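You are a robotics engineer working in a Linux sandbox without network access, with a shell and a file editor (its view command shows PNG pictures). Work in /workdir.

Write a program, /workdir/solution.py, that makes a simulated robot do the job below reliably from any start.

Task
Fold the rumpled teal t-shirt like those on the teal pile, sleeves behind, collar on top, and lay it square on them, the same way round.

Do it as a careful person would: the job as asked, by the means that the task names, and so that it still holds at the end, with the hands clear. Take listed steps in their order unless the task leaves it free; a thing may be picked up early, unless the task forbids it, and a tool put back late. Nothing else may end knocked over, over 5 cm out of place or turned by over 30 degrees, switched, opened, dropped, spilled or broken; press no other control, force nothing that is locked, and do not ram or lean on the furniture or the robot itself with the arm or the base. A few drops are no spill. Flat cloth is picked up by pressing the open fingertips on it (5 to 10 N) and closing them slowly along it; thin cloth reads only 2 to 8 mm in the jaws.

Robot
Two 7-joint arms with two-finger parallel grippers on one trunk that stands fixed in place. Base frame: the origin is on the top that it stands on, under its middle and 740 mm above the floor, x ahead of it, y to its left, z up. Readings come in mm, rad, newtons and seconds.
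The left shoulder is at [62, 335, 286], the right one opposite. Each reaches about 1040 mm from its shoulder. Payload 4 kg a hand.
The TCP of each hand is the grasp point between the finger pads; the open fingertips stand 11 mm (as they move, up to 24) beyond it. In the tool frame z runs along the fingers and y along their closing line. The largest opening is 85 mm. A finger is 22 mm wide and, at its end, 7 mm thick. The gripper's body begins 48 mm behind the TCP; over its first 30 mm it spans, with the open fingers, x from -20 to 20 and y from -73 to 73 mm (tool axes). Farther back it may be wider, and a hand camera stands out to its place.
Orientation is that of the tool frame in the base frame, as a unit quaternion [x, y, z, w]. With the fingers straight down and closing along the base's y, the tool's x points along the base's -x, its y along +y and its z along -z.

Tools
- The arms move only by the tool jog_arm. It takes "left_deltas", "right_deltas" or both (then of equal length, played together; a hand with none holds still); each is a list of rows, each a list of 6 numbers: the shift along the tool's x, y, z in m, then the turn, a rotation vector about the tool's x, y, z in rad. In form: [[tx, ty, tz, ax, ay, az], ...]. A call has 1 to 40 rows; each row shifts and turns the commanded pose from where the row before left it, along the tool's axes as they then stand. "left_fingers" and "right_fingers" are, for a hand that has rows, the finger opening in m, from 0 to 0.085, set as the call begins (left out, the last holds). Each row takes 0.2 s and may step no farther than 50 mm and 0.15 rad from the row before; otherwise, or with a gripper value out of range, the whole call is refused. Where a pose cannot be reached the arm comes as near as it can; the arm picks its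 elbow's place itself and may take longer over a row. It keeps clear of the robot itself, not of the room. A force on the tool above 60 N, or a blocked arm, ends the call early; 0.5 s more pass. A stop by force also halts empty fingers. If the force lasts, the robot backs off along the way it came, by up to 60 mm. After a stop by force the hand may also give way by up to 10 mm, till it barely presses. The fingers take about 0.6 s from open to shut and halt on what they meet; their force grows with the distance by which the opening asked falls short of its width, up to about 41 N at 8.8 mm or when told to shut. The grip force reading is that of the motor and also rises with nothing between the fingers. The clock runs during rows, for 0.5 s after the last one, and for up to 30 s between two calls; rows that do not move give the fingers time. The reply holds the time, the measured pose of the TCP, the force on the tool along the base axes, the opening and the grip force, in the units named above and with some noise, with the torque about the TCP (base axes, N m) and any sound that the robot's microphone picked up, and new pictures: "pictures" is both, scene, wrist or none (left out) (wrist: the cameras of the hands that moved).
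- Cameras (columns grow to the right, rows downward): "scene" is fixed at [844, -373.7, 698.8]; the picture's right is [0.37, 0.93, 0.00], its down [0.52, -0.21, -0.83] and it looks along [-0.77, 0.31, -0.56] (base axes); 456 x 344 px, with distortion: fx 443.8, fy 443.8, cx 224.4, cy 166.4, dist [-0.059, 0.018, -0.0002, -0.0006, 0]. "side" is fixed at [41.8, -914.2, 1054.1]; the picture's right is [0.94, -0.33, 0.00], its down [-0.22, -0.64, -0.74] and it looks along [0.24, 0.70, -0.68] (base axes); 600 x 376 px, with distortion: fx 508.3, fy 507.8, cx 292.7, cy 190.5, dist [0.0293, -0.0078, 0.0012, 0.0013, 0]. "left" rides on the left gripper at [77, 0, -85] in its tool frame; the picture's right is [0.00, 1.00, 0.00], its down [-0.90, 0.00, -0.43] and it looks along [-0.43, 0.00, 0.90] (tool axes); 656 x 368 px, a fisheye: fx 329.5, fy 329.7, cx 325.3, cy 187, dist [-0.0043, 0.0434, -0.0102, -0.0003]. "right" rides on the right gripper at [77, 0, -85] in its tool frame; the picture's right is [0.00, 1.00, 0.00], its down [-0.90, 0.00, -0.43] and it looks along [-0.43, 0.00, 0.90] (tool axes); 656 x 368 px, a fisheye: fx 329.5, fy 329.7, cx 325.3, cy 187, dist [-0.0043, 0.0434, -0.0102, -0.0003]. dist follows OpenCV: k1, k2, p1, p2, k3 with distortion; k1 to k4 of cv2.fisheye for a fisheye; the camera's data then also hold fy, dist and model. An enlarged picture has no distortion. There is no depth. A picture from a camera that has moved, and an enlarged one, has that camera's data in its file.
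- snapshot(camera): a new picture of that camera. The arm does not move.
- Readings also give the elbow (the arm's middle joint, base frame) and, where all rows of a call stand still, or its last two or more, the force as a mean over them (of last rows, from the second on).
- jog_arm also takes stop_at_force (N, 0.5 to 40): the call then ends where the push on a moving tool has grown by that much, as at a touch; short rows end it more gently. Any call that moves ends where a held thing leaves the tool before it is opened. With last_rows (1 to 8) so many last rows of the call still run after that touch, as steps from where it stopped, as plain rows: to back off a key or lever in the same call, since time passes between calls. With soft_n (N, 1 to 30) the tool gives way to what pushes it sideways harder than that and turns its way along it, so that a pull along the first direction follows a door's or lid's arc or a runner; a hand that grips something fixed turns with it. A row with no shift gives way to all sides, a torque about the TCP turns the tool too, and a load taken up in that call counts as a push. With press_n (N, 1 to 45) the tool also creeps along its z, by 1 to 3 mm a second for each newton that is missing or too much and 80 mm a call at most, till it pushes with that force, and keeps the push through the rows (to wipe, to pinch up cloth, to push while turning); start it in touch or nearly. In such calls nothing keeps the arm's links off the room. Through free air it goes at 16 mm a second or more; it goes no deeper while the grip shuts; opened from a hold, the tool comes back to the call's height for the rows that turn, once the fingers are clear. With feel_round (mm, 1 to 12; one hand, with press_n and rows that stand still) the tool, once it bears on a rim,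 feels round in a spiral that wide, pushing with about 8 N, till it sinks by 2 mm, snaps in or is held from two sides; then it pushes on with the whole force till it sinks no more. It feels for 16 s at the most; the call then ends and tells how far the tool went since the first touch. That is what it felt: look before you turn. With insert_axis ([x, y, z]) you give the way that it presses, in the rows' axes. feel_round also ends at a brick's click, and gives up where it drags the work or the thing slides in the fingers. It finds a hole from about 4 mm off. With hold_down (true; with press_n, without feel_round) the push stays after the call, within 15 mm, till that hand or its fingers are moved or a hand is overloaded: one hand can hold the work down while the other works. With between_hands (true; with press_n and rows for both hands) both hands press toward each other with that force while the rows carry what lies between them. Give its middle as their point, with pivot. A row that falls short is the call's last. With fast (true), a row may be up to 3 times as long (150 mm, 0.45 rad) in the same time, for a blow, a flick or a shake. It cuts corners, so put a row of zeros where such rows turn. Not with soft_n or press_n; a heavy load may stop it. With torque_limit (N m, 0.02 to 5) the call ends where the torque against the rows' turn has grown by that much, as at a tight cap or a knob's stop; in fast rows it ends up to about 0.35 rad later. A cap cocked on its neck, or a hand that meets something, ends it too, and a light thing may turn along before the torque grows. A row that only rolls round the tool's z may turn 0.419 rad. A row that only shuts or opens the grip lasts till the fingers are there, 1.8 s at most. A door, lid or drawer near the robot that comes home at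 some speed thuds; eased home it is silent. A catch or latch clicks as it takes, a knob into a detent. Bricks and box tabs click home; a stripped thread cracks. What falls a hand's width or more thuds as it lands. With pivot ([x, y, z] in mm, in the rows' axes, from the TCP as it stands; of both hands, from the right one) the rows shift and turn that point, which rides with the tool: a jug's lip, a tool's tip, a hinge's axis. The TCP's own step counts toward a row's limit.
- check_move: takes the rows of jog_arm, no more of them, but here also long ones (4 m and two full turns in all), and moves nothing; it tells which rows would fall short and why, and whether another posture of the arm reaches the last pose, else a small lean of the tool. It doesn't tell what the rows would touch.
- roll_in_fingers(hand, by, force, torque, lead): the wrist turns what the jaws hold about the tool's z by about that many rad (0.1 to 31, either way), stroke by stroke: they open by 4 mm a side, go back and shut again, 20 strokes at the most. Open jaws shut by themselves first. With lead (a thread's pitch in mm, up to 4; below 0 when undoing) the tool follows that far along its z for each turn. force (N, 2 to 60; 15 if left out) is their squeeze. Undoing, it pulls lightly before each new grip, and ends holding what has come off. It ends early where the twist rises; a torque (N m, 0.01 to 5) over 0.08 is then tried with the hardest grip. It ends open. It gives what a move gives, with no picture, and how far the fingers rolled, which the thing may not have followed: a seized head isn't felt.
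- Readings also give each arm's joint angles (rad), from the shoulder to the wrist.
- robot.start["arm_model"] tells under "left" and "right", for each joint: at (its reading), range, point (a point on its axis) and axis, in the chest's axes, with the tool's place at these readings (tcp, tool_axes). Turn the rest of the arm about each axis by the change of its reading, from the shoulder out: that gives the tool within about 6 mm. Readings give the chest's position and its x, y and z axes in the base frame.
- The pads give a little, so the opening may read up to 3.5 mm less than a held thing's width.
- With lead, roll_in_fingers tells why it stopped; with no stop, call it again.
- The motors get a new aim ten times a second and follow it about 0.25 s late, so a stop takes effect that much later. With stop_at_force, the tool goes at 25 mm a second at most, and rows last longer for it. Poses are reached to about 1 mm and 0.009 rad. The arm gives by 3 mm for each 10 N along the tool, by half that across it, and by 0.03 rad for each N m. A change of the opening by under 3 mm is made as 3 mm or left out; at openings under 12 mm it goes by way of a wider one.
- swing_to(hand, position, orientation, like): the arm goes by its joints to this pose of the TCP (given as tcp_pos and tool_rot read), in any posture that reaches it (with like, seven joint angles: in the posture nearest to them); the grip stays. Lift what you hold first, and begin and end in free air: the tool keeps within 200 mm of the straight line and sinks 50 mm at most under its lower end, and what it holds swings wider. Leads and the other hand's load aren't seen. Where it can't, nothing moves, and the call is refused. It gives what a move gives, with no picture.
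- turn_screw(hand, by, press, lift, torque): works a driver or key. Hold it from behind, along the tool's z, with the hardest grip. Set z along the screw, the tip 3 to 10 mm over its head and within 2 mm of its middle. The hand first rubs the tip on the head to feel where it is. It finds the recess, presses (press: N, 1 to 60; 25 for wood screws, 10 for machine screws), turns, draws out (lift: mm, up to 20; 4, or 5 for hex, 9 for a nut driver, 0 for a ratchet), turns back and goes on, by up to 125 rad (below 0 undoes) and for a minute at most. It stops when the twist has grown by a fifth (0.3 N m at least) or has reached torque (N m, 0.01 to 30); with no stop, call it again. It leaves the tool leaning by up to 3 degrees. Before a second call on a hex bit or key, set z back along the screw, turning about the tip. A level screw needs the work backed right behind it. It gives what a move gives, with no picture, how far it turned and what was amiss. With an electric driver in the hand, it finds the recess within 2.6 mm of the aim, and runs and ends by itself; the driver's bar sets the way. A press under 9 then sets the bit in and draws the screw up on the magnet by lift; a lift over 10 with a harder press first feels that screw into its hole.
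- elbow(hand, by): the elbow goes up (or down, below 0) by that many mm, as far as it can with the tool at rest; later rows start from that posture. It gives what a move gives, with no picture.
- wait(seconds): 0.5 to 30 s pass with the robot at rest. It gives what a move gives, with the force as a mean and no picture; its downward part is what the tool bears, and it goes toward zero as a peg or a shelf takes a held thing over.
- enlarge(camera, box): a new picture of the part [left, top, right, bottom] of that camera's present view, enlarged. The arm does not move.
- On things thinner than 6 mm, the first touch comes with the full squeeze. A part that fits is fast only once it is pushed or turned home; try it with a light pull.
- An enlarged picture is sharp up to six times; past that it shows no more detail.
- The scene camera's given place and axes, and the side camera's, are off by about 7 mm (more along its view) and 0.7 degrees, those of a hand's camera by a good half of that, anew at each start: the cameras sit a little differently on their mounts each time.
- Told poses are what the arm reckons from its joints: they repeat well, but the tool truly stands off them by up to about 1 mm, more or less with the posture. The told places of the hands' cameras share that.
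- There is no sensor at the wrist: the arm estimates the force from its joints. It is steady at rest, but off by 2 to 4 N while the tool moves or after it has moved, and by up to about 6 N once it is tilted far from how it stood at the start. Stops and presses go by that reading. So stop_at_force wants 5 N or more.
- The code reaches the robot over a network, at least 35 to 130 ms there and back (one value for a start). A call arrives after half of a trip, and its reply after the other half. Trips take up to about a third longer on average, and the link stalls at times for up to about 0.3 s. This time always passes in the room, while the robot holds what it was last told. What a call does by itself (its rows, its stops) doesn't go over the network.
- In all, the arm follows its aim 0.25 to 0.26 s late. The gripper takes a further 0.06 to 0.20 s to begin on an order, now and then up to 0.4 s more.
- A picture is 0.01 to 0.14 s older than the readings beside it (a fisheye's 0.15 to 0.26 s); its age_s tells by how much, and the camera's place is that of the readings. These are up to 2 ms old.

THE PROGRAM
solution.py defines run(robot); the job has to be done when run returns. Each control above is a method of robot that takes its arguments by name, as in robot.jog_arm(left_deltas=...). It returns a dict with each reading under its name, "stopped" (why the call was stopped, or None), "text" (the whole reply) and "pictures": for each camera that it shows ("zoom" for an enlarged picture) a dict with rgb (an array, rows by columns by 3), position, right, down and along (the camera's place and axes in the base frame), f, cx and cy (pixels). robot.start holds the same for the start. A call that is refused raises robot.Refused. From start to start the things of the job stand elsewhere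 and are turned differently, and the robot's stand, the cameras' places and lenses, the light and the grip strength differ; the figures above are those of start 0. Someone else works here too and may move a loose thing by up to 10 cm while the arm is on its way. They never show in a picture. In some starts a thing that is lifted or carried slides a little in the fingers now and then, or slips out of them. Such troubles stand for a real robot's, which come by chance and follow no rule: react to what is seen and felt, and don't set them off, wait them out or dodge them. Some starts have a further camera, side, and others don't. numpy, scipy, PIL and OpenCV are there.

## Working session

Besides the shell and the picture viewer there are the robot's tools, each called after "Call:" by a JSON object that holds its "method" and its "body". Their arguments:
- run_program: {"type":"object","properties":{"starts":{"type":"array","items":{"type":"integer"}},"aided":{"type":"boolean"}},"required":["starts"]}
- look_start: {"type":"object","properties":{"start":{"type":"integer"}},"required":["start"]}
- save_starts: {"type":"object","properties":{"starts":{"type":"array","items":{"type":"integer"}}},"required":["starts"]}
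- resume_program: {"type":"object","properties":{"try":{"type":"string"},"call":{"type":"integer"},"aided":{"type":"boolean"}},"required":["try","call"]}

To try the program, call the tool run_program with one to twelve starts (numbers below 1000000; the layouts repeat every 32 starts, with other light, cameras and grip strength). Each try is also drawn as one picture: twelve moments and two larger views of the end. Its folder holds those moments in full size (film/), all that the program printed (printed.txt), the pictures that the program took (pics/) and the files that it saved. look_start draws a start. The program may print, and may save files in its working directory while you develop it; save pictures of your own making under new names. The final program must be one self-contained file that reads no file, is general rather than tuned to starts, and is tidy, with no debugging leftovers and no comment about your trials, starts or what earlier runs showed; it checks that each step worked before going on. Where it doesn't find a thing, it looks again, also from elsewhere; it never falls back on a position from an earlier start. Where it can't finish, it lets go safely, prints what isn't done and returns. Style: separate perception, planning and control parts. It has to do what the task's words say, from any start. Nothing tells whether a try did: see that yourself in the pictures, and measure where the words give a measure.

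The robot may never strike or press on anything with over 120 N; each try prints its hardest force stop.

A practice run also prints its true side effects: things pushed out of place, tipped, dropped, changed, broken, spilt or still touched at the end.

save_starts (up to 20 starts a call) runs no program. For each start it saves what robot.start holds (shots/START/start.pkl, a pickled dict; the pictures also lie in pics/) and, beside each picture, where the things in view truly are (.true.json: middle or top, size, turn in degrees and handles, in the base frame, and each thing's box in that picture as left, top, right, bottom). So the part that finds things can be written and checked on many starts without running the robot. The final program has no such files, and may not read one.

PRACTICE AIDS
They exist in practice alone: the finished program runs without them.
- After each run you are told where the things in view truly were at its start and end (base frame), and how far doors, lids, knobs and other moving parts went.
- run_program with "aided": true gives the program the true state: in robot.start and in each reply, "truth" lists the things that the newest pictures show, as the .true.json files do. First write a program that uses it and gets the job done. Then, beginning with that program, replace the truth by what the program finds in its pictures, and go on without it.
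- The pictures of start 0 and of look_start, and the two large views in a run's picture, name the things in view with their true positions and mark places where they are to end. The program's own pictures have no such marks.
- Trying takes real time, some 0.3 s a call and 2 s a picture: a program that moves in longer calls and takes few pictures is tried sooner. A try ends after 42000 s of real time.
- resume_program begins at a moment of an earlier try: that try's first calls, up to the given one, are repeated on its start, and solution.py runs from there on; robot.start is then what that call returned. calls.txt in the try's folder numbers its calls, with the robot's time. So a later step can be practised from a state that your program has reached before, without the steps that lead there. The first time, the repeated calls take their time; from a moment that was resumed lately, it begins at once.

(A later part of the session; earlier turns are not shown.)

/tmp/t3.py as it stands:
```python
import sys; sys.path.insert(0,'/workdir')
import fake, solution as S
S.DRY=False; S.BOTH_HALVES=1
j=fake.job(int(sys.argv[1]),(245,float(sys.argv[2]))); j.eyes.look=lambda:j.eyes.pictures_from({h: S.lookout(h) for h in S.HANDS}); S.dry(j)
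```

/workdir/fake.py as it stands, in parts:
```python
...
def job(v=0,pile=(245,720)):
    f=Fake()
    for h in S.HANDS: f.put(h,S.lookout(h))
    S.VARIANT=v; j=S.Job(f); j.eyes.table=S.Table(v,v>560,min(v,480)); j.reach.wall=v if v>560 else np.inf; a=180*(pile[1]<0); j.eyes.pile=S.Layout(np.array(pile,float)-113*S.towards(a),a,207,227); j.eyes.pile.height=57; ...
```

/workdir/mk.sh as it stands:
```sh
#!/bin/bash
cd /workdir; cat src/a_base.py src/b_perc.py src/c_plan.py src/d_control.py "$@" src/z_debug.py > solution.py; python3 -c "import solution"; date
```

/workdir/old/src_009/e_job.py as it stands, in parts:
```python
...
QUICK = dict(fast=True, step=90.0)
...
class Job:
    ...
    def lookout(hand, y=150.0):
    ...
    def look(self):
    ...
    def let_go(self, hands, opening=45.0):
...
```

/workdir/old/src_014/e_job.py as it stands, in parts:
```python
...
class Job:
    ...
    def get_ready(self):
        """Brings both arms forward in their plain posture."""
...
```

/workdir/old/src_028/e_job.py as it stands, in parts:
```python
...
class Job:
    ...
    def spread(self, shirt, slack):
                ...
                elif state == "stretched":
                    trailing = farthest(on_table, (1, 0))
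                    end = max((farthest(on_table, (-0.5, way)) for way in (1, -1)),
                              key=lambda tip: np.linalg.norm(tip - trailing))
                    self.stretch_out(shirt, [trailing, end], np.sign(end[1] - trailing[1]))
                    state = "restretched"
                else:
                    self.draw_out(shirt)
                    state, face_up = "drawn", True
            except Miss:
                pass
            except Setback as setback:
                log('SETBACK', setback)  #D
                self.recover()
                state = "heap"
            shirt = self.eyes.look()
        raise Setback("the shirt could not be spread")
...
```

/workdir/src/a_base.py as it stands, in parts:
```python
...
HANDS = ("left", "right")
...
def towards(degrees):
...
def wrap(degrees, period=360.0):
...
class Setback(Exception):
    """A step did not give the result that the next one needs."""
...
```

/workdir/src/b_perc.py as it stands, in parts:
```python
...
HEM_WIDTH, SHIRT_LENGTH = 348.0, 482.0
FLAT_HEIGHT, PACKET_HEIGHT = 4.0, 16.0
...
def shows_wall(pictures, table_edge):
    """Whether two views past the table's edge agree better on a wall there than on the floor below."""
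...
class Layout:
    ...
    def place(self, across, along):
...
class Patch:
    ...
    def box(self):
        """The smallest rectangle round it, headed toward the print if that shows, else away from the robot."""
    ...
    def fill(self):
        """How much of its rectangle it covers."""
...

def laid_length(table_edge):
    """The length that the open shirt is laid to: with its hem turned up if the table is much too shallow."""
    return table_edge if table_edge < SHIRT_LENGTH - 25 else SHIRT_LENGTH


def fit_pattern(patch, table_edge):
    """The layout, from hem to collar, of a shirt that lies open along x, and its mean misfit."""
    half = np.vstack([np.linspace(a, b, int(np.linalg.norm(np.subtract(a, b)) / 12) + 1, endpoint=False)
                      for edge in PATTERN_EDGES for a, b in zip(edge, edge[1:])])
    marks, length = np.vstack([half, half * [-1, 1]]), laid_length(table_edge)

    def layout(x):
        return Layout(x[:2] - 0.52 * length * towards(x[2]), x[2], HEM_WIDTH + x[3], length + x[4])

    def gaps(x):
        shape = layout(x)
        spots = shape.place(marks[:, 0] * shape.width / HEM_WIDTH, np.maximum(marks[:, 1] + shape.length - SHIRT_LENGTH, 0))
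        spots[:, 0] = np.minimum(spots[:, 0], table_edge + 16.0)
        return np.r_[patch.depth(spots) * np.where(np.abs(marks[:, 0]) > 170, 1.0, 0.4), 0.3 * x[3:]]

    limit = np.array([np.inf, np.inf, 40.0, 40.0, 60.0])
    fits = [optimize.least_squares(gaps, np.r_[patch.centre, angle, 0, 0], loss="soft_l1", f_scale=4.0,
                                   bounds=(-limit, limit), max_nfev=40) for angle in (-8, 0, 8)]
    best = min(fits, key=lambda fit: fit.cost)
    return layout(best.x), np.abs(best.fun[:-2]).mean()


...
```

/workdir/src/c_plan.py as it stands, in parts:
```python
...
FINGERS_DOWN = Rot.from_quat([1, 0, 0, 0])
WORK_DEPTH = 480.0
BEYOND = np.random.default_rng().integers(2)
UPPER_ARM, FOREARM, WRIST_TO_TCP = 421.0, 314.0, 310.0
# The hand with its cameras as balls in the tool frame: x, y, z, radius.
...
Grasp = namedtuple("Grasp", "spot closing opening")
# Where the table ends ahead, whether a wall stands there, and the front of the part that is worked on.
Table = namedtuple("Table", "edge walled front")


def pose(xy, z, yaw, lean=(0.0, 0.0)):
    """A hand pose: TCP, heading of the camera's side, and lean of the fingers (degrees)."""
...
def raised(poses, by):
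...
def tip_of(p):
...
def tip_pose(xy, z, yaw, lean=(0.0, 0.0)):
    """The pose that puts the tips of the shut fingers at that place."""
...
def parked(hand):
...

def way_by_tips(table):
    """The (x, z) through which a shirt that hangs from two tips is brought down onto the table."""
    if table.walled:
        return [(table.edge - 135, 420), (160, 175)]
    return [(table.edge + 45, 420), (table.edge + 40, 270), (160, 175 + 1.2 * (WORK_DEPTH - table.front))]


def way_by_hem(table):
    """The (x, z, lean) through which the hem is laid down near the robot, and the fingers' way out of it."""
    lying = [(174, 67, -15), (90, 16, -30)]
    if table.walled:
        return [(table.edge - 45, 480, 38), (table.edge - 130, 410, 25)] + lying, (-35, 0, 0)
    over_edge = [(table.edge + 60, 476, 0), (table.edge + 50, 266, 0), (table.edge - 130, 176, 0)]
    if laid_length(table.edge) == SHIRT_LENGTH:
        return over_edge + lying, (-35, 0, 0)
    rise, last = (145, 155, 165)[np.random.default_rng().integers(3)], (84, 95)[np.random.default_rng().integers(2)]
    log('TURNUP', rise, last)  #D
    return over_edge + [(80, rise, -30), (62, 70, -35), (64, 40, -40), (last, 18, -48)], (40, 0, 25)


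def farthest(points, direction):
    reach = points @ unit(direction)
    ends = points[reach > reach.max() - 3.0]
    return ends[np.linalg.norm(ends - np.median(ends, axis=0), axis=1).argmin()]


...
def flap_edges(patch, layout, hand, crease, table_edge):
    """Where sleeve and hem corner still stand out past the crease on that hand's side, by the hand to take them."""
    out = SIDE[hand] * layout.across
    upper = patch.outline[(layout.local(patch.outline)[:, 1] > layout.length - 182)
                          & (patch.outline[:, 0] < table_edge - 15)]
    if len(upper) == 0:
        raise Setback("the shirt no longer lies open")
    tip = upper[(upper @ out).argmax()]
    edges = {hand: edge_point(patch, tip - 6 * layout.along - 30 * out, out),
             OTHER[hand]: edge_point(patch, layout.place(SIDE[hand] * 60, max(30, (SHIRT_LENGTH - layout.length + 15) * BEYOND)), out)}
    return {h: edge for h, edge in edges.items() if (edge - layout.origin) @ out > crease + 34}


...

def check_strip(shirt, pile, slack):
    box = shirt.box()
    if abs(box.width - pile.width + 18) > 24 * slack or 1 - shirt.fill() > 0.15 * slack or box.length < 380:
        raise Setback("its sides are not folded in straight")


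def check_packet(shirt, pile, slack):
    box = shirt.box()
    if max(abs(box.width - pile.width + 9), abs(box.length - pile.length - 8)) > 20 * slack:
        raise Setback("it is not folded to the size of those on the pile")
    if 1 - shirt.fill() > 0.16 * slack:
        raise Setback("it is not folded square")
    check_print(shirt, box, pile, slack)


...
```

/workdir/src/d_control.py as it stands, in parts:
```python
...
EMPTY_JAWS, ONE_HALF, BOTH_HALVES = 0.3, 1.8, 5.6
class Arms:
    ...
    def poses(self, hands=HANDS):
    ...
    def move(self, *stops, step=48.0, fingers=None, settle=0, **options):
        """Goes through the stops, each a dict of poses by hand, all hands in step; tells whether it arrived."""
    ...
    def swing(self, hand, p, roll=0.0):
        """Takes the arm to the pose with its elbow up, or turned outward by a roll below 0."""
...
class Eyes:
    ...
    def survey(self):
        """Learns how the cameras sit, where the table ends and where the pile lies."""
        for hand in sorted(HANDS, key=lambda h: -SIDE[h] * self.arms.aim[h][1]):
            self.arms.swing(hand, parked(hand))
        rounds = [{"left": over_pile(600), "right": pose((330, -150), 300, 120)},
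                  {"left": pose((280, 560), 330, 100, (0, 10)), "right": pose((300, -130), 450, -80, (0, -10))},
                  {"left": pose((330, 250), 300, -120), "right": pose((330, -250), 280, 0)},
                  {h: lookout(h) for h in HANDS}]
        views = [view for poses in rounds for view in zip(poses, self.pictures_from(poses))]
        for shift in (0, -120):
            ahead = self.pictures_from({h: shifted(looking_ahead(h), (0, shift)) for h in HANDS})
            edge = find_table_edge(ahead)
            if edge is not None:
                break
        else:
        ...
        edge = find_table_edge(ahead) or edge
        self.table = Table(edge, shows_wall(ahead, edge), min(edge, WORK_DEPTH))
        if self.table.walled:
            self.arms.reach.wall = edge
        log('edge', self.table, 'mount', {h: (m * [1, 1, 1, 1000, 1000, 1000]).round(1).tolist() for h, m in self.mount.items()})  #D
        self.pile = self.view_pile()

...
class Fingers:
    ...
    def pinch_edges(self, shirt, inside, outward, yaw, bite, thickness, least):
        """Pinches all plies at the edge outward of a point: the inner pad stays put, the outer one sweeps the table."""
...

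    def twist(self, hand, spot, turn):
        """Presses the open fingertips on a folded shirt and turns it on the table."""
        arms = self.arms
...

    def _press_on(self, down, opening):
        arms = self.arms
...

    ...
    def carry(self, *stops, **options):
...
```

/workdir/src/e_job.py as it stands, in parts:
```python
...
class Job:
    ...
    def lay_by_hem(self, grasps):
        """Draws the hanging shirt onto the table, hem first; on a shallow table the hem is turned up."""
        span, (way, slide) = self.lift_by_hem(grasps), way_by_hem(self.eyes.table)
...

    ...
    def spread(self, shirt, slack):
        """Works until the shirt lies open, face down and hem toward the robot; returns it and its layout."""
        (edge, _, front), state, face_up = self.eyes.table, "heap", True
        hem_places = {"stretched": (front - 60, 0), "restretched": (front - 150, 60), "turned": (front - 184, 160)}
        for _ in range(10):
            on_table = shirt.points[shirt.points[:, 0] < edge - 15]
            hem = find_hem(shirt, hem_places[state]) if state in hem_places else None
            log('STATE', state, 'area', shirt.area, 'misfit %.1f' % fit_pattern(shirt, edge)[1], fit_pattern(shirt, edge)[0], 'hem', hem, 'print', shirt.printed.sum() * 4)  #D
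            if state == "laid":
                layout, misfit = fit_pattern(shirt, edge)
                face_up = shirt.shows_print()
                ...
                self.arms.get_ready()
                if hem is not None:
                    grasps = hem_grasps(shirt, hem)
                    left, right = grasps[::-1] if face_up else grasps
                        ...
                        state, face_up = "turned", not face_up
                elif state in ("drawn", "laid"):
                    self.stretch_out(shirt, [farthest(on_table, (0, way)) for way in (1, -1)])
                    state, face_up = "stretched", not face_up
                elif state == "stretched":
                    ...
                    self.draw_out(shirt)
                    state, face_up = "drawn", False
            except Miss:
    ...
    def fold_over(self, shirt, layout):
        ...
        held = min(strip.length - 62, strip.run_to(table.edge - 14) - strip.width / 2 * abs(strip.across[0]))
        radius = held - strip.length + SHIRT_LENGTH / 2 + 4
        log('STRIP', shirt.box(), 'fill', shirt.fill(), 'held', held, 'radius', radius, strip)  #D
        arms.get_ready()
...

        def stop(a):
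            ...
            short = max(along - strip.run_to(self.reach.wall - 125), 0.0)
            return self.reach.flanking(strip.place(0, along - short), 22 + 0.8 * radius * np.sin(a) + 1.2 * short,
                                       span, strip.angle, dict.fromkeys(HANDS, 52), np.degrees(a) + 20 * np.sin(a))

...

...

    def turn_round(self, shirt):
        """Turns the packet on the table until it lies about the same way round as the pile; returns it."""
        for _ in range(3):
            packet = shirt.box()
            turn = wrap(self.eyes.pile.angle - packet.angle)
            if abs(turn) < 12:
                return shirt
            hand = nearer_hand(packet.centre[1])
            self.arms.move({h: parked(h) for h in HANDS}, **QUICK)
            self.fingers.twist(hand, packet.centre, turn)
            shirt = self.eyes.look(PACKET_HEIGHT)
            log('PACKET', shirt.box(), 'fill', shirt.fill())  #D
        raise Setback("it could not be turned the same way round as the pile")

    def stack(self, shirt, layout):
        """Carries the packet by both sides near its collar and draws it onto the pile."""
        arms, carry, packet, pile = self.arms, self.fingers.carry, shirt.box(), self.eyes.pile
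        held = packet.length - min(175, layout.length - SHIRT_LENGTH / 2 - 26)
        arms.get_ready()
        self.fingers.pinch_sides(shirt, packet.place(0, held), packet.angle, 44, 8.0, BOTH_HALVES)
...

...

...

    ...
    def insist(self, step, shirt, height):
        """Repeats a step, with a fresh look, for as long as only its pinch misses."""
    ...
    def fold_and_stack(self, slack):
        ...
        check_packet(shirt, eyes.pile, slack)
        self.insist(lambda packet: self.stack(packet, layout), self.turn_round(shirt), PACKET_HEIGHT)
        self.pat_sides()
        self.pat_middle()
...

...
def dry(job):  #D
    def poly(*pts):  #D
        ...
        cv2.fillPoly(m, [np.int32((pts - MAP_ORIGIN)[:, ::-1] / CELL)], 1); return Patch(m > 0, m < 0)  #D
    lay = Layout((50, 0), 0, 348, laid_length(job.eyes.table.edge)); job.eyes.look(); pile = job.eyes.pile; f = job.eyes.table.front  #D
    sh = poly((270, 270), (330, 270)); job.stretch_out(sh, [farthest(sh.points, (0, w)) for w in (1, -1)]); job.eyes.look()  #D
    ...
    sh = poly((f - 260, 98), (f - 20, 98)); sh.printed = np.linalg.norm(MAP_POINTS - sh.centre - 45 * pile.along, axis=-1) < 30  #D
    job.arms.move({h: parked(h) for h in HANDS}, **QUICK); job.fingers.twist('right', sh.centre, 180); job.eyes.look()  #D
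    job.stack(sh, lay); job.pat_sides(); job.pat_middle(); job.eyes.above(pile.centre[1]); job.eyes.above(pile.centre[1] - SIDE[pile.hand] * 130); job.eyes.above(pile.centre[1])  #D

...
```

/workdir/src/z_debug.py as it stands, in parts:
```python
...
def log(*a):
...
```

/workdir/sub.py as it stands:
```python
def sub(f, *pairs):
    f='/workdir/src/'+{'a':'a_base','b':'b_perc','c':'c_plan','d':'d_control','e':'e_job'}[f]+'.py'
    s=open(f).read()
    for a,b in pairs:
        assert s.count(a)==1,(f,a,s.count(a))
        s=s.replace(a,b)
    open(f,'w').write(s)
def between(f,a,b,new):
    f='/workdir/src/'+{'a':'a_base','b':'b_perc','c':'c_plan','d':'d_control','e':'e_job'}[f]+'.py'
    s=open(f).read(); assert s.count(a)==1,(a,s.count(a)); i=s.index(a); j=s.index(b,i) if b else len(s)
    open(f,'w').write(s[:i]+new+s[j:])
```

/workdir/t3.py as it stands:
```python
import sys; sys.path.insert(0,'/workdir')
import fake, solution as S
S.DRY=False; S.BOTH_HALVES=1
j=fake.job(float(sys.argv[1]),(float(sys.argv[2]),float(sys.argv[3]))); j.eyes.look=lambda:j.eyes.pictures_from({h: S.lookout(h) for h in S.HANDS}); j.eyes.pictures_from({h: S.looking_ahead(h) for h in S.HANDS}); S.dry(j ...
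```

View /workdir/v/a.jpg

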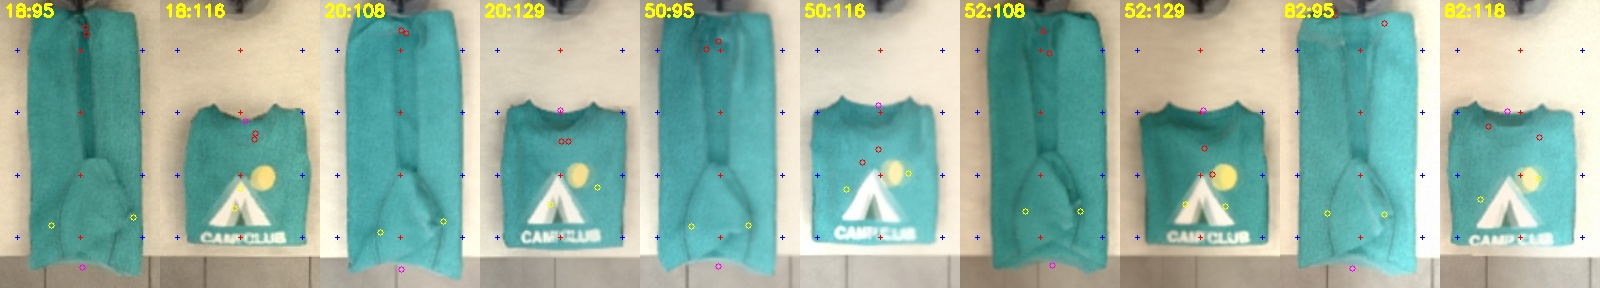

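```bash
cd /workdir && python3 - <<'E'
from sub import *
between('b','def laid_length(','def fit_pattern','''class Table:
    """Where the table ends ahead, and the front of the part of it that is worked on."""

    def __init__(self, edge, walled):
        self.edge, self.walled = edge, walled
        self.front = min(edge - 190 if walled else edge, SHIRT_LENGTH)
        self.cramped = self.front < SHIRT_LENGTH - 25
        self.laid_length = self.front if self.cramped else SHIRT_LENGTH


''')
sub('b',("def fit_pattern(patch, table_edge):","def fit_pattern(patch, table):"),("laid_length(table_edge)","table.laid_length"),("table_edge + 16.0","table.edge + 16.0"))
between('c','def way_by_tips','def farthest','''def way_by_tips(table):
    """The (x, z) through which a shirt that hangs from two tips is brought down onto the table."""
    if table.cramped:
        return [(table.front + 25, 420), (160, 175)]
    return [(table.front + 45, 420), (table.front + 40, 270), (160, 175)]


def way_by_hem(table):
    """The (x, z, lean) through which the hem is laid down near the robot, and the fingers' way out of it."""
    if table.walled:
        way, rise = [(table.edge - 45, 480, 38), (table.edge - 130, 410, 25)], (125, 150)[np.random.default_rng().integers(2)]
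        log('TURNUP', rise)  #D
    else:
        way, rise = [(table.edge + 60, 476, 0), (table.edge + 50, 266, 0), (table.edge - 130, 176, 0)], 160
    if table.cramped:
        return way + [(80, rise, -30), (62, 70, -35), (64, 40, -40), (88, 18, -48)], (40, 0, 25)
    return way + [(174, 67, -15), (90, 16, -30)], (-35, 0, 0)


''')
sub('c',("WORK_DEPTH = 480.0\nBEYOND = np.random.default_rng().integers(2)\n",""),
("max(30, (SHIRT_LENGTH - layout.length + 15) * BEYOND)","30"),
('''# Where the table ends ahead, whether a wall stands there, and the front of the part that is worked on.
Table = namedtuple("Table", "edge walled front")
''',''),
("0.16 * slack","0.19 * slack"),
("box.length - pile.length - 8","box.length - pile.length - 5"))
between('d','    def twist(','    def _press_on(','')
sub('d',("shows_wall(ahead, edge), min(edge, WORK_DEPTH))","shows_wall(ahead, edge))"),("log('edge', self.table,","log('edge', edge, self.table.walled,"))
sub('e',
('''        (edge, _, front), state, face_up = self.eyes.table, "heap", True
''','''        table, state, face_up = self.eyes.table, "heap", True
        brink, front = table.edge - 15, table.front
'''),
("shirt.points[:, 0] < edge - 15]","shirt.points[:, 0] < brink]"),
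("'misfit %.1f' % fit_pattern(shirt, edge)[1], fit_pattern(shirt, edge)[0]","'misfit %.1f' % fit_pattern(shirt, table)[1], fit_pattern(shirt, table)[0]"),
("misfit = fit_pattern(shirt, edge)","misfit = fit_pattern(shirt, table)"),
("                if hem is not None:\n","                if hem is not None and max(corner[0] for corner in hem) < brink:\n"),
('''elif state in ("drawn", "laid"):''','''elif hem is not None or state in ("drawn", "laid"):'''),
('''"stretched", not face_up''','''"stretched", face_up != (state == "laid")'''),
('''state, face_up = "drawn", False''','''state, face_up = "drawn", True'''),
("on a shallow table the hem","on a cramped table the hem"),
("SHIRT_LENGTH / 2 + 4\n","SHIRT_LENGTH / 2 + (9 if table.cramped else 4)\n"),
("1.2 * short","1.35 * short"),
("laid_length(job.eyes.table.edge)","job.eyes.table.laid_length"),
("job.arms.move({h: parked(h) for h in HANDS}, **QUICK); job.fingers.twist('right', sh.centre, 180); job.eyes.look()","job.turn_round(poly((f - 245, 98), (f - 14, 98))); job.eyes.look()"),
('''        self.insist(lambda packet: self.stack(packet, layout), self.turn_round(shirt), PACKET_HEIGHT)
''','''        if abs(turn_to_pile(shirt, eyes.pile)) > 30:
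            self.insist(self.turn_round, shirt, PACKET_HEIGHT)
            shirt = eyes.look(PACKET_HEIGHT)
            log('PACKET', shirt.box(), 'fill', shirt.fill())  #D
            check_packet(shirt, eyes.pile, slack)
            if abs(turn_to_pile(shirt, eyes.pile)) > 30:
                raise Setback("it could not be turned the same way round as the pile")
        self.insist(lambda packet: self.stack(packet, layout), shirt, PACKET_HEIGHT)
'''),
)
between('e','    def turn_round(','    def stack(','''    def turn_round(self, shirt):
        """Draws the packet round on the table by the middle of its fold, to lie the same way round as the pile."""
        arms, packet, turn = self.arms, shirt.box(), turn_to_pile(shirt, self.eyes.pile)
        turn = turn % 360 if abs(turn) > 120 else turn
        arms.move({"left": lookout("left", 560)}, **QUICK)
        arms.swing("right", pose(packet.place(0, packet.length), 200, packet.angle - 90))
        bite, radius, z = (20, 28)[np.random.default_rng().integers(2)], (130, 160)[np.random.default_rng().integers(2)], (6, 18)[np.random.default_rng().integers(2)]
        log('TWIST', bite, radius, z)  #D
        self.fingers.pinch_edges(shirt, packet.centre, {"right": packet.along}, packet.angle - 90, bite, 8.0, ONE_HALF)
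        pivot = tip_of(arms.aim["right"])[:2] + (80 - radius) * packet.along

        def stop(angle):
            return {"right": tip_pose(pivot + radius * towards(angle), z, angle - 90)}

        self.fingers.carry(raised(arms.poses(["right"]), 10), *map(stop, packet.angle + np.linspace(0, turn, 13)), step=25)
        self.fingers.let_go(["right"], 30)
        arms.get_ready(swing=True)

''')
sub('c',('''def check_strip(''','''def turn_to_pile(shirt, pile):
    return wrap(pile.angle - shirt.box().angle)


def check_strip('''))
E
sed -i 's/S.Table(v,v>560,min(v,480))/S.Table(v,v>560)/' fake.py; ./mk.sh src/e_job.py; python3 t3.py 620 155 -717 | sed -E 's/ +/ /g; s/\[ /[/g' | cut -c1-260 | sed -n '9p;18p;29p;33,44p'
```

```text
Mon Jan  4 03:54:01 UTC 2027
9 rows 13 l [185. 250. 55.] q[55 30 29 143 -21 33 23] r [185. -250. 55.] q[55 30 29 143 -22 33 24] gap 224 pole 180 xmax 552 
18 rows 24 l [106. 171. 34.] q[54 55 33 132 -48 65 116] r [106. -171. 34.] q[54 55 34 132 -48 65 116] gap 12 pole 107 xmax 584 
29 rows 37 l [234. 80. 42.] q[-14 53 -52 138 51 9 105] r [234. -80. 42.] q[-14 53 -52 138 51 8 105] gap 41 pole 175 xmax 600 
33 rows 5 l [245. 560. 550.] q[46 -34 43 72 28 110 11] gap 262 pole 140 xmax 317 
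34 rows 1 r [413. 0. 117.] q[50 41 19 87 -20 64 -114] gap 401 pole 197 xmax 523 
35 rows 3 r [413. 0. 32.] q[49 48 17 90 -23 54 -111] gap 407 pole 199 xmax 523 
36 rows 3 r [413. 0. 32.] q[49 48 17 90 -23 54 -111] gap 418 pole 202 xmax 523 
37 rows 2 r [407. 0. 28.] q[46 51 15 86 -24 60 -110] gap 426 pole 212 xmax 548 
38 rows 4 r [406. 0. 27.] q[42 56 13 77 -25 71 -109] gap 432 pole 219 xmax 591 
39 rows 40 r [217. 11. 42.] q[49 37 -22 119 27 29 -7] gap 213 pole 140 xmax 591 
40 rows 1 r [216. 0. 42.] q[48 36 -23 121 29 28 -3] gap 233 pole 138 xmax 317 
41 rows 1 r [216. 0. 42.] q[48 36 -23 121 29 28 -3] gap 233 pole 138 xmax 317 
42 rows 4 r [216. 0. 142.] q[39 25 -34 115 19 46 6] gap 222 pole 138 xmax 317 
43 rows 6 l [245. 150. 550.] q[35 -14 -17 75 10 103 -48] r [245. -150. 550.] q[35 -14 -17 75 10 103 -48] gap 181 pole 140 xmax 489 
44 rows 4 l [440. 200. 320.] q[25 13 8 89 -2 78 -17] r [440. -200. 320.] q[25 13 8 89 -2 78 -17] gap 205 pole 202 xmax 545 
```

Call:
{"method": "run_program", "body": {"starts": [27,59,91,123,155,187,219,251,18,20,50,84], "aided": true}}

```text
start 27: the program ran to its end; ended at 256 s after 136 calls; force stops 0; side effects: none; picture: runs/030_start27/film.png
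truly, at the start (base frame, mm): teal t-shirt middle [139.0, -77.0, 33.0], its own corners (two of the hem, then the upper outer ends) [[119.0, -124.0, 35.0], [107.0, -102.0, 1.0], [141.0, -36.0, 1.0], [178.0, -190.0, 11.0]], the middle of its top edge [202.0, -75.0, 2.0], 18% lying open
truly, at the end (base frame, mm): teal t-shirt middle [299.0, 11.0, 16.0], its own corners (two of the hem, then the upper outer ends) [[257.0, 12.0, 19.0], [266.0, 24.0, 19.0], [303.0, 126.0, 13.0], [294.0, -40.0, 23.0]], the middle of its top edge [173.0, 13.0, 8.0], 29% lying open
Not done: the teal t-shirt does not lie neatly folded on its pile (it is not folded to the size of those on the pile).

start 59: the program ran to its end; ended at 356 s after 173 calls; force stops 0; side effects: none; picture: runs/030_start59/film.png
truly, at the start (base frame, mm): teal t-shirt middle [139.0, -77.0, 33.0], its own corners (two of the hem, then the upper outer ends) [[119.0, -124.0, 35.0], [107.0, -102.0, 1.0], [141.0, -36.0, 1.0], [178.0, -190.0, 11.0]], the middle of its top edge [202.0, -75.0, 2.0], 18% lying open
truly, at the end (base frame, mm): teal t-shirt middle [152.0, -724.0, 75.0], its own corners (two of the hem, then the upper outer ends) [[219.0, -706.0, 71.0], [211.0, -750.0, 72.0], [135.0, -773.0, 72.0], [126.0, -611.0, 55.0]], the middle of its top edge [275.0, -731.0, 64.0], 28% lying open; folded teal t-shirt middle [159.0, -711.0, 52.0], turned -87.0 degrees

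start 91: the program ran to its end; ended at 357 s after 178 calls; force stops 0; side effects: none; picture: runs/030_start91/film.png
truly, at the start (base frame, mm): teal t-shirt middle [139.0, -77.0, 33.0], its own corners (two of the hem, then the upper outer ends) [[119.0, -124.0, 35.0], [107.0, -102.0, 1.0], [141.0, -36.0, 1.0], [178.0, -190.0, 11.0]], the middle of its top edge [202.0, -75.0, 2.0], 18% lying open
truly, at the end (base frame, mm): teal t-shirt middle [150.0, -713.0, 75.0], its own corners (two of the hem, then the upper outer ends) [[224.0, -693.0, 71.0], [203.0, -737.0, 73.0], [157.0, -759.0, 77.0], [138.0, -691.0, 67.0]], the middle of its top edge [267.0, -709.0, 64.0], 29% lying open
Not done: the teal t-shirt does not lie neatly folded on its pile (it stands out beyond the pile).

start 123: the program ran to its end; ended at 382 s after 189 calls; force stops 0; side effects: none; picture: runs/030_start123/film.png
truly, at the start (base frame, mm): teal t-shirt middle [139.0, -77.0, 33.0], its own corners (two of the hem, then the upper outer ends) [[119.0, -124.0, 35.0], [107.0, -102.0, 1.0], [141.0, -36.0, 1.0], [178.0, -190.0, 11.0]], the middle of its top edge [202.0, -75.0, 2.0], 18% lying open
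truly, at the end (base frame, mm): teal t-shirt middle [133.0, -711.0, 76.0], its own corners (two of the hem, then the upper outer ends) [[153.0, -702.0, 75.0], [147.0, -722.0, 81.0], [126.0, -778.0, 80.0], [114.0, -675.0, 73.0]], the middle of its top edge [254.0, -715.0, 64.0], 28% lying open
Not done: the teal t-shirt does not lie neatly folded on its pile (it stands out beyond the pile).

start 155: the program ran to its end; ended at 344 s after 170 calls; force stops 0; side effects: none; picture: runs/030_start155/film.png
truly, at the start (base frame, mm): teal t-shirt middle [139.0, -77.0, 33.0], its own corners (two of the hem, then the upper outer ends) [[119.0, -124.0, 35.0], [107.0, -102.0, 1.0], [141.0, -36.0, 1.0], [178.0, -190.0, 11.0]], the middle of its top edge [202.0, -75.0, 2.0], 18% lying open
truly, at the end (base frame, mm): teal t-shirt middle [148.0, -717.0, 75.0], its own corners (two of the hem, then the upper outer ends) [[198.0, -720.0, 80.0], [173.0, -722.0, 70.0], [138.0, -765.0, 72.0], [142.0, -673.0, 77.0]], the middle of its top edge [284.0, -713.0, 55.0], 31% lying open; folded teal t-shirt middle [156.0, -714.0, 52.0], turned -88.0 degrees

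start 187: the program ran to its end; ended at 338 s after 164 calls; force stops 0; side effects: none; picture: runs/030_start187/film.png
truly, at the start (base frame, mm): teal t-shirt middle [139.0, -77.0, 33.0], its own corners (two of the hem, then the upper outer ends) [[119.0, -124.0, 35.0], [107.0, -102.0, 1.0], [141.0, -36.0, 1.0], [178.0, -190.0, 11.0]], the middle of its top edge [202.0, -75.0, 2.0], 18% lying open
truly, at the end (base frame, mm): teal t-shirt middle [144.0, -717.0, 76.0], its own corners (two of the hem, then the upper outer ends) [[216.0, -696.0, 67.0], [170.0, -763.0, 80.0], [141.0, -755.0, 73.0], [100.0, -659.0, 73.0]], the middle of its top edge [275.0, -712.0, 64.0], 28% lying open
Not done: the teal t-shirt does not lie neatly folded on its pile (it stands out beyond the pile).

start 219: the program ran to its end; ended at 334 s after 164 calls; force stops 0; side effects: none; picture: runs/030_start219/film.png
truly, at the start (base frame, mm): teal t-shirt middle [139.0, -77.0, 33.0], its own corners (two of the hem, then the upper outer ends) [[119.0, -124.0, 35.0], [107.0, -102.0, 1.0], [141.0, -36.0, 1.0], [178.0, -190.0, 11.0]], the middle of its top edge [202.0, -75.0, 2.0], 18% lying open
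truly, at the end (base frame, mm): teal t-shirt middle [142.0, -720.0, 76.0], its own corners (two of the hem, then the upper outer ends) [[194.0, -714.0, 69.0], [167.0, -746.0, 76.0], [101.0, -778.0, 71.0], [114.0, -618.0, 59.0]], the middle of its top edge [256.0, -723.0, 64.0], 25% lying open
Not done: the teal t-shirt does not lie neatly folded on its pile (it does not lie smooth).

start 251: the program ran to its end; ended at 355 s after 173 calls; force stops 0; side effects: none; picture: runs/030_start251/film.png
truly, at the start (base frame, mm): teal t-shirt middle [139.0, -77.0, 33.0], its own corners (two of the hem, then the upper outer ends) [[119.0, -124.0, 35.0], [107.0, -102.0, 1.0], [141.0, -36.0, 1.0], [178.0, -190.0, 11.0]], the middle of its top edge [202.0, -75.0, 2.0], 18% lying open
truly, at the end (base frame, mm): teal t-shirt middle [146.0, -713.0, 76.0], its own corners (two of the hem, then the upper outer ends) [[198.0, -687.0, 75.0], [229.0, -732.0, 71.0], [138.0, -773.0, 73.0], [111.0, -684.0, 67.0]], the middle of its top edge [260.0, -722.0, 64.0], 27% lying open; folded teal t-shirt middle [156.0, -717.0, 52.0], turned -90.0 degrees

start 18: the program ran to its end; ended at 326 s after 169 calls; force stops 0; side effects: none; picture: runs/030_start18/film.png
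truly, at the start (base frame, mm): teal t-shirt middle [257.0, -147.0, 33.0], its own corners (two of the hem, then the upper outer ends) [[265.0, -96.0, 35.0], [282.0, -114.0, 1.0], [265.0, -186.0, 1.0], [191.0, -46.0, 11.0]], the middle of its top edge [196.0, -164.0, 2.0], 18% lying open
truly, at the end (base frame, mm): teal t-shirt middle [242.0, 9.0, 6.0], its own corners (two of the hem, then the upper outer ends) [[447.0, -167.0, -18.0], [442.0, 178.0, -18.0], [170.0, 270.0, 4.0], [172.0, -260.0, 7.0]], the middle of its top edge [116.0, 6.0, 2.0], 70% lying open
Not done: the teal t-shirt does not lie neatly folded on its pile (the shirt could not be spread).

start 20: the program ran to its end; ended at 347 s after 164 calls; force stops 0; side effects: none; picture: runs/030_start20/film.png
truly, at the start (base frame, mm): teal t-shirt middle [236.0, 18.0, 33.0], its own corners (two of the hem, then the upper outer ends) [[268.0, 59.0, 35.0], [274.0, 35.0, 1.0], [223.0, -20.0, 1.0], [228.0, 138.0, 11.0]], the middle of its top edge [174.0, 34.0, 2.0], 18% lying open
truly, at the end (base frame, mm): teal t-shirt middle [313.0, 169.0, 20.0], its own corners (two of the hem, then the upper outer ends) [[230.0, 140.0, 2.0], [277.0, 225.0, 22.0], [313.0, 225.0, 12.0], [298.0, 57.0, 2.0]], the middle of its top edge [230.0, 226.0, 2.0], 25% lying open
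Not done: the teal t-shirt does not lie neatly folded on its pile (the cloth could not be carried to its place).

start 50: the program ran to its end; ended at 317 s after 169 calls; force stops 0; side effects: none; picture: runs/030_start50/film.png
truly, at the start (base frame, mm): teal t-shirt middle [257.0, -147.0, 33.0], its own corners (two of the hem, then the upper outer ends) [[265.0, -96.0, 35.0], [282.0, -114.0, 1.0], [265.0, -186.0, 1.0], [191.0, -46.0, 11.0]], the middle of its top edge [196.0, -164.0, 2.0], 18% lying open
truly, at the end (base frame, mm): teal t-shirt middle [248.0, 6.0, 6.0], its own corners (two of the hem, then the upper outer ends) [[446.0, -164.0, -33.0], [449.0, 178.0, -25.0], [182.0, 263.0, 33.0], [172.0, -261.0, 6.0]], the middle of its top edge [120.0, 7.0, 2.0], 68% lying open
Not done: the teal t-shirt does not lie neatly folded on its pile (the shirt could not be spread).

start 84: the program ran to its end; ended at 299 s after 157 calls; force stops 0; side effects: none; picture: runs/030_start84/film.png
truly, at the start (base frame, mm): teal t-shirt middle [236.0, 18.0, 33.0], its own corners (two of the hem, then the upper outer ends) [[268.0, 59.0, 35.0], [274.0, 35.0, 1.0], [223.0, -20.0, 1.0], [228.0, 138.0, 11.0]], the middle of its top edge [174.0, 34.0, 2.0], 18% lying open
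truly, at the end (base frame, mm): teal t-shirt middle [204.0, 674.0, 76.0], its own corners (two of the hem, then the upper outer ends) [[165.0, 665.0, 72.0], [161.0, 698.0, 77.0], [208.0, 734.0, 71.0], [229.0, 613.0, 71.0]], the middle of its top edge [85.0, 671.0, 64.0], 26% lying open; folded teal t-shirt middle [194.0, 667.0, 52.0], turned 90.0 degrees
```

```bash
cd /workdir && cp -r src old/src_030 && ./st.sh 030; R=$(for k in 27 59 91 123 155 187 219 251; do echo -n 030_start$k,; done); ./lk2.py ${R%,} 8 2.6 'STATE la|STRIP|PACKET' 20 540 -260 260 5 all; cp v/a.jpg v/b.jpg; ./fin.py 030 4 0.9; grep -B7 SETBACK runs/030_start20/log.txt | cut -c1-330
```

```text
18: he dr s538 st s570 st s570 st s562 st s562 st s563 st s570 st s557 st s570 X[the shirt could not be spread] 
20: he dr s547 st s540 re s561 st h335,-2 LAID(a152 m1.6 x50 -0.7° 354x439 p0) Fl Fr STRIP(-2.2° 190x431 .92) PACKET(-3.8° 210x235 .89) X[the cloth could not be carried to its place] 
27: he dr s521 st s482 re h324,-4 TURNUP 150 LAID(a149 m2.1 x55 -0.3° 341x427 p0) Fl Fr STRIP(0.5° 200x448 .91) PACKET(5.5° 237x245 .84) X[it is not folded to the size of those on the pile] 
50: he dr s549 st s557 st s570 st s541 st s559 st s560 st s570 st s570 st s570 X[the shirt could not be spread] 
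59: he dr s520 st s459 re h321,-3 TURNUP 125 LAID(a155 m2.0 x63 -2.1° 333x445 p0) Fl Fr STRIP(-2.1° 199x461 .93) PACKET(0.1° 232x232 .82) TWIST 28 160 6 PACKET(169.0° 228x231 .79) FINAL(179.1° 233x234 .88) off [ 3.3 -4.6] beyond [17.5 -2.8 6.1 4.4] height 77.0 58.0 creases 2836.0 572.0 emblem [17. 7.7] 
84: he dr s570 st s518 re h333,-2 LAID(a149 m1.7 x45 -0.7° 350x437 p0) Fl Fr STRIP(-1.2° 194x429 .92) PACKET(-2.6° 203x235 .91) FINAL(-0.3° 220x232 .89) off [-1.8 4.5] beyond [ 9.2 -1.2 -0.6 2.8] height 81.0 57.0 creases 440.0 232.0 emblem [ 11.5 -10.9] 
91: he dr s504 st s500 re h326,-6 TURNUP 150 LAID(a152 m2.0 x46 -0.4° 341x438 p0) Fl Fr STRIP(0.5° 202x455 .91) PACKET(-0.4° 221x238 .88) TWIST 28 160 18 PACKET(168.7° 217x239 .86) FINAL(175.9° 248x239 .83) off [4.8 5.3] beyond [11.1 1.9 23.5 5.5] height 73.0 55.0 creases 1876.0 516.0 emblem [-11.2 0.2] X[it stands out beyond the pile] 
123: he dr s491 st s510 re h335,-2 TURNUP 150 LAID(a153 m2.6 x55 0.2° 342x429 p0) Fl Fr STRIP(0.6° 210x458 .89) PACKET(3.4° 232x253 .87) TWIST 28 130 6 PACKET(159.9° 235x250 .85) MISS 1 FINAL(179.9° 242x248 .89) off [-5.9 9.2] beyond [ 4.6 10.7 23. -1. ] height 77.0 53.0 creases 4676.0 660.0 emblem [-8. -7.9] X[it stands out beyond the pile] 
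155: he dr s508 st h335,-5 TURNUP 125 LAID(a155 m2.7 x57 -1.8° 341x443 p0) Fl Fr STRIP(-0.8° 204x469 .90) PACKET(1.4° 229x251 .89) TWIST 28 160 18 PACKET(170.3° 227x248 .89) MISS 1 FINAL(-180.0° 228x249 .91) off [6.9 0.1] beyond [ 8.7 1.4 6.9 14.9] height 84.0 56.0 creases 816.0 668.0 emblem [-8.3 -9.5] 
187: he dr s525 st h329,-3 TURNUP 150 LAID(a157 m1.7 x52 -1.2° 337x434 p0) Fl Fr STRIP(0.0° 202x454 .91) PACKET(-1.7° 213x243 .86) TWIST 28 160 6 PACKET(179.9° 214x237 .84) FINAL(-180.0° 236x238 .83) off [3.9 2. ] beyond [11. -3. 15. 4.9] height 83.0 55.0 creases 900.0 636.0 emblem [-6.2 1.1] X[it stands out beyond the pile] 
219: he dr s516 st h328,-4 TURNUP 150 LAID(a151 m2.1 x53 -0.5° 344x427 p0) Fl Fr STRIP(-1.9° 190x448 .90) PACKET(0.0° 214x245 .87) TWIST 20 160 6 PACKET(171.0° 217x239 .87) FINAL(-177.7° 212x241 .90) off [1.5 1.3] beyond [ 4.6 0.9 -0.7 8.8] height 82.0 56.0 creases 4196.0 580.0 emblem [ 17.8 -14.4] X[it does not lie smooth] 
251: he dr s570 st s540 re h326,-0 TURNUP 150 LAID(a160 m1.6 x51 -0.3° 346x438 p0) Fl Fr STRIP(0.0° 198x460 .91) PACKET(0.0° 215x237 .89) TWIST 28 130 6 PACKET(164.0° 213x229 .86) FINAL(176.5° 223x229 .88) off [1.6 2. ] beyond [ 4.3 -0.9 6.2 -0.7] height 81.0 56.0 creases 3224.0 664.0 emblem [-3.2 -0.2] 
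[2188]   #148 jog_arm t=300.2 | l [250,93,30] F[-1,0,2] w54.3 q[38,32,-9,139,-12,5,-30] e[236,198,645] | r [238,-82,29] F[2,0,6] w54.7 q[44,32,-7,139,-8,4,-46] e[221,-181,645] 
[2209]   #149 jog_arm t=301.5 | l [249,92,28] F[-2,0,4] w54.7 q[38,32,-9,139,-12,4,-30] e[239,196,643] | r [238,-82,29] F[1,0,6] w54.7 q[44,32,-7,139,-8,3,-46] e[221,-181,645] 
[2229]   #150 jog_arm t=302.6 | l [249,87,29] F[-2,-1,10] w38.4 q[34,33,-14,139,-12,2,-29] e[252,210,640] | r [238,-76,30] F[1,1,10] w38.4 q[40,32,-12,140,-8,0,-45] e[234,-192,643] 
[2253]   #151 jog_arm t=303.7 | l [249,83,30] F[-1,-1,11] w23.9 q[23,35,-23,140,-10,-2,-27] e[282,242,632] | r [238,-70,31] F[2,1,10] w23.9 q[32,34,-19,142,-6,-5,-44] e[260,-213,637] 
[2297]   #152 jog_arm t=305.1 | l [249,82,31] F[0,-3,11] w8.7 q[12,38,-30,139,-7,0,-25] e[314,283,618] | r [238,-68,33] F[1,4,12] w10.1 q[21,36,-27,140,-3,-2,-42] e[292,-250,628] 
[2367]   #153 jog_arm t=307.9 | l [333,85,274] F[-1,-1,0] w8.0 q[-44,13,-73,116,-19,48,-15] e[118,400,697] | r [331,-82,265] F[1,1,-2] w8.4 q[-58,52,-90,133,-8,21,-12] e[221,-614,552] 
[2460]   #154 jog_arm t=313.1 | l [276,743,283] F[-2,0,0] w8.0 q[-90,51,-57,55,22,108,44] e[53,654,555] | r [277,579,256] F[2,1,0] w8.4 q[69,62,-9,41,-27,23,-51] e[199,15,482] 
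[2460] SETBACK the cloth could not be carried to its place
```

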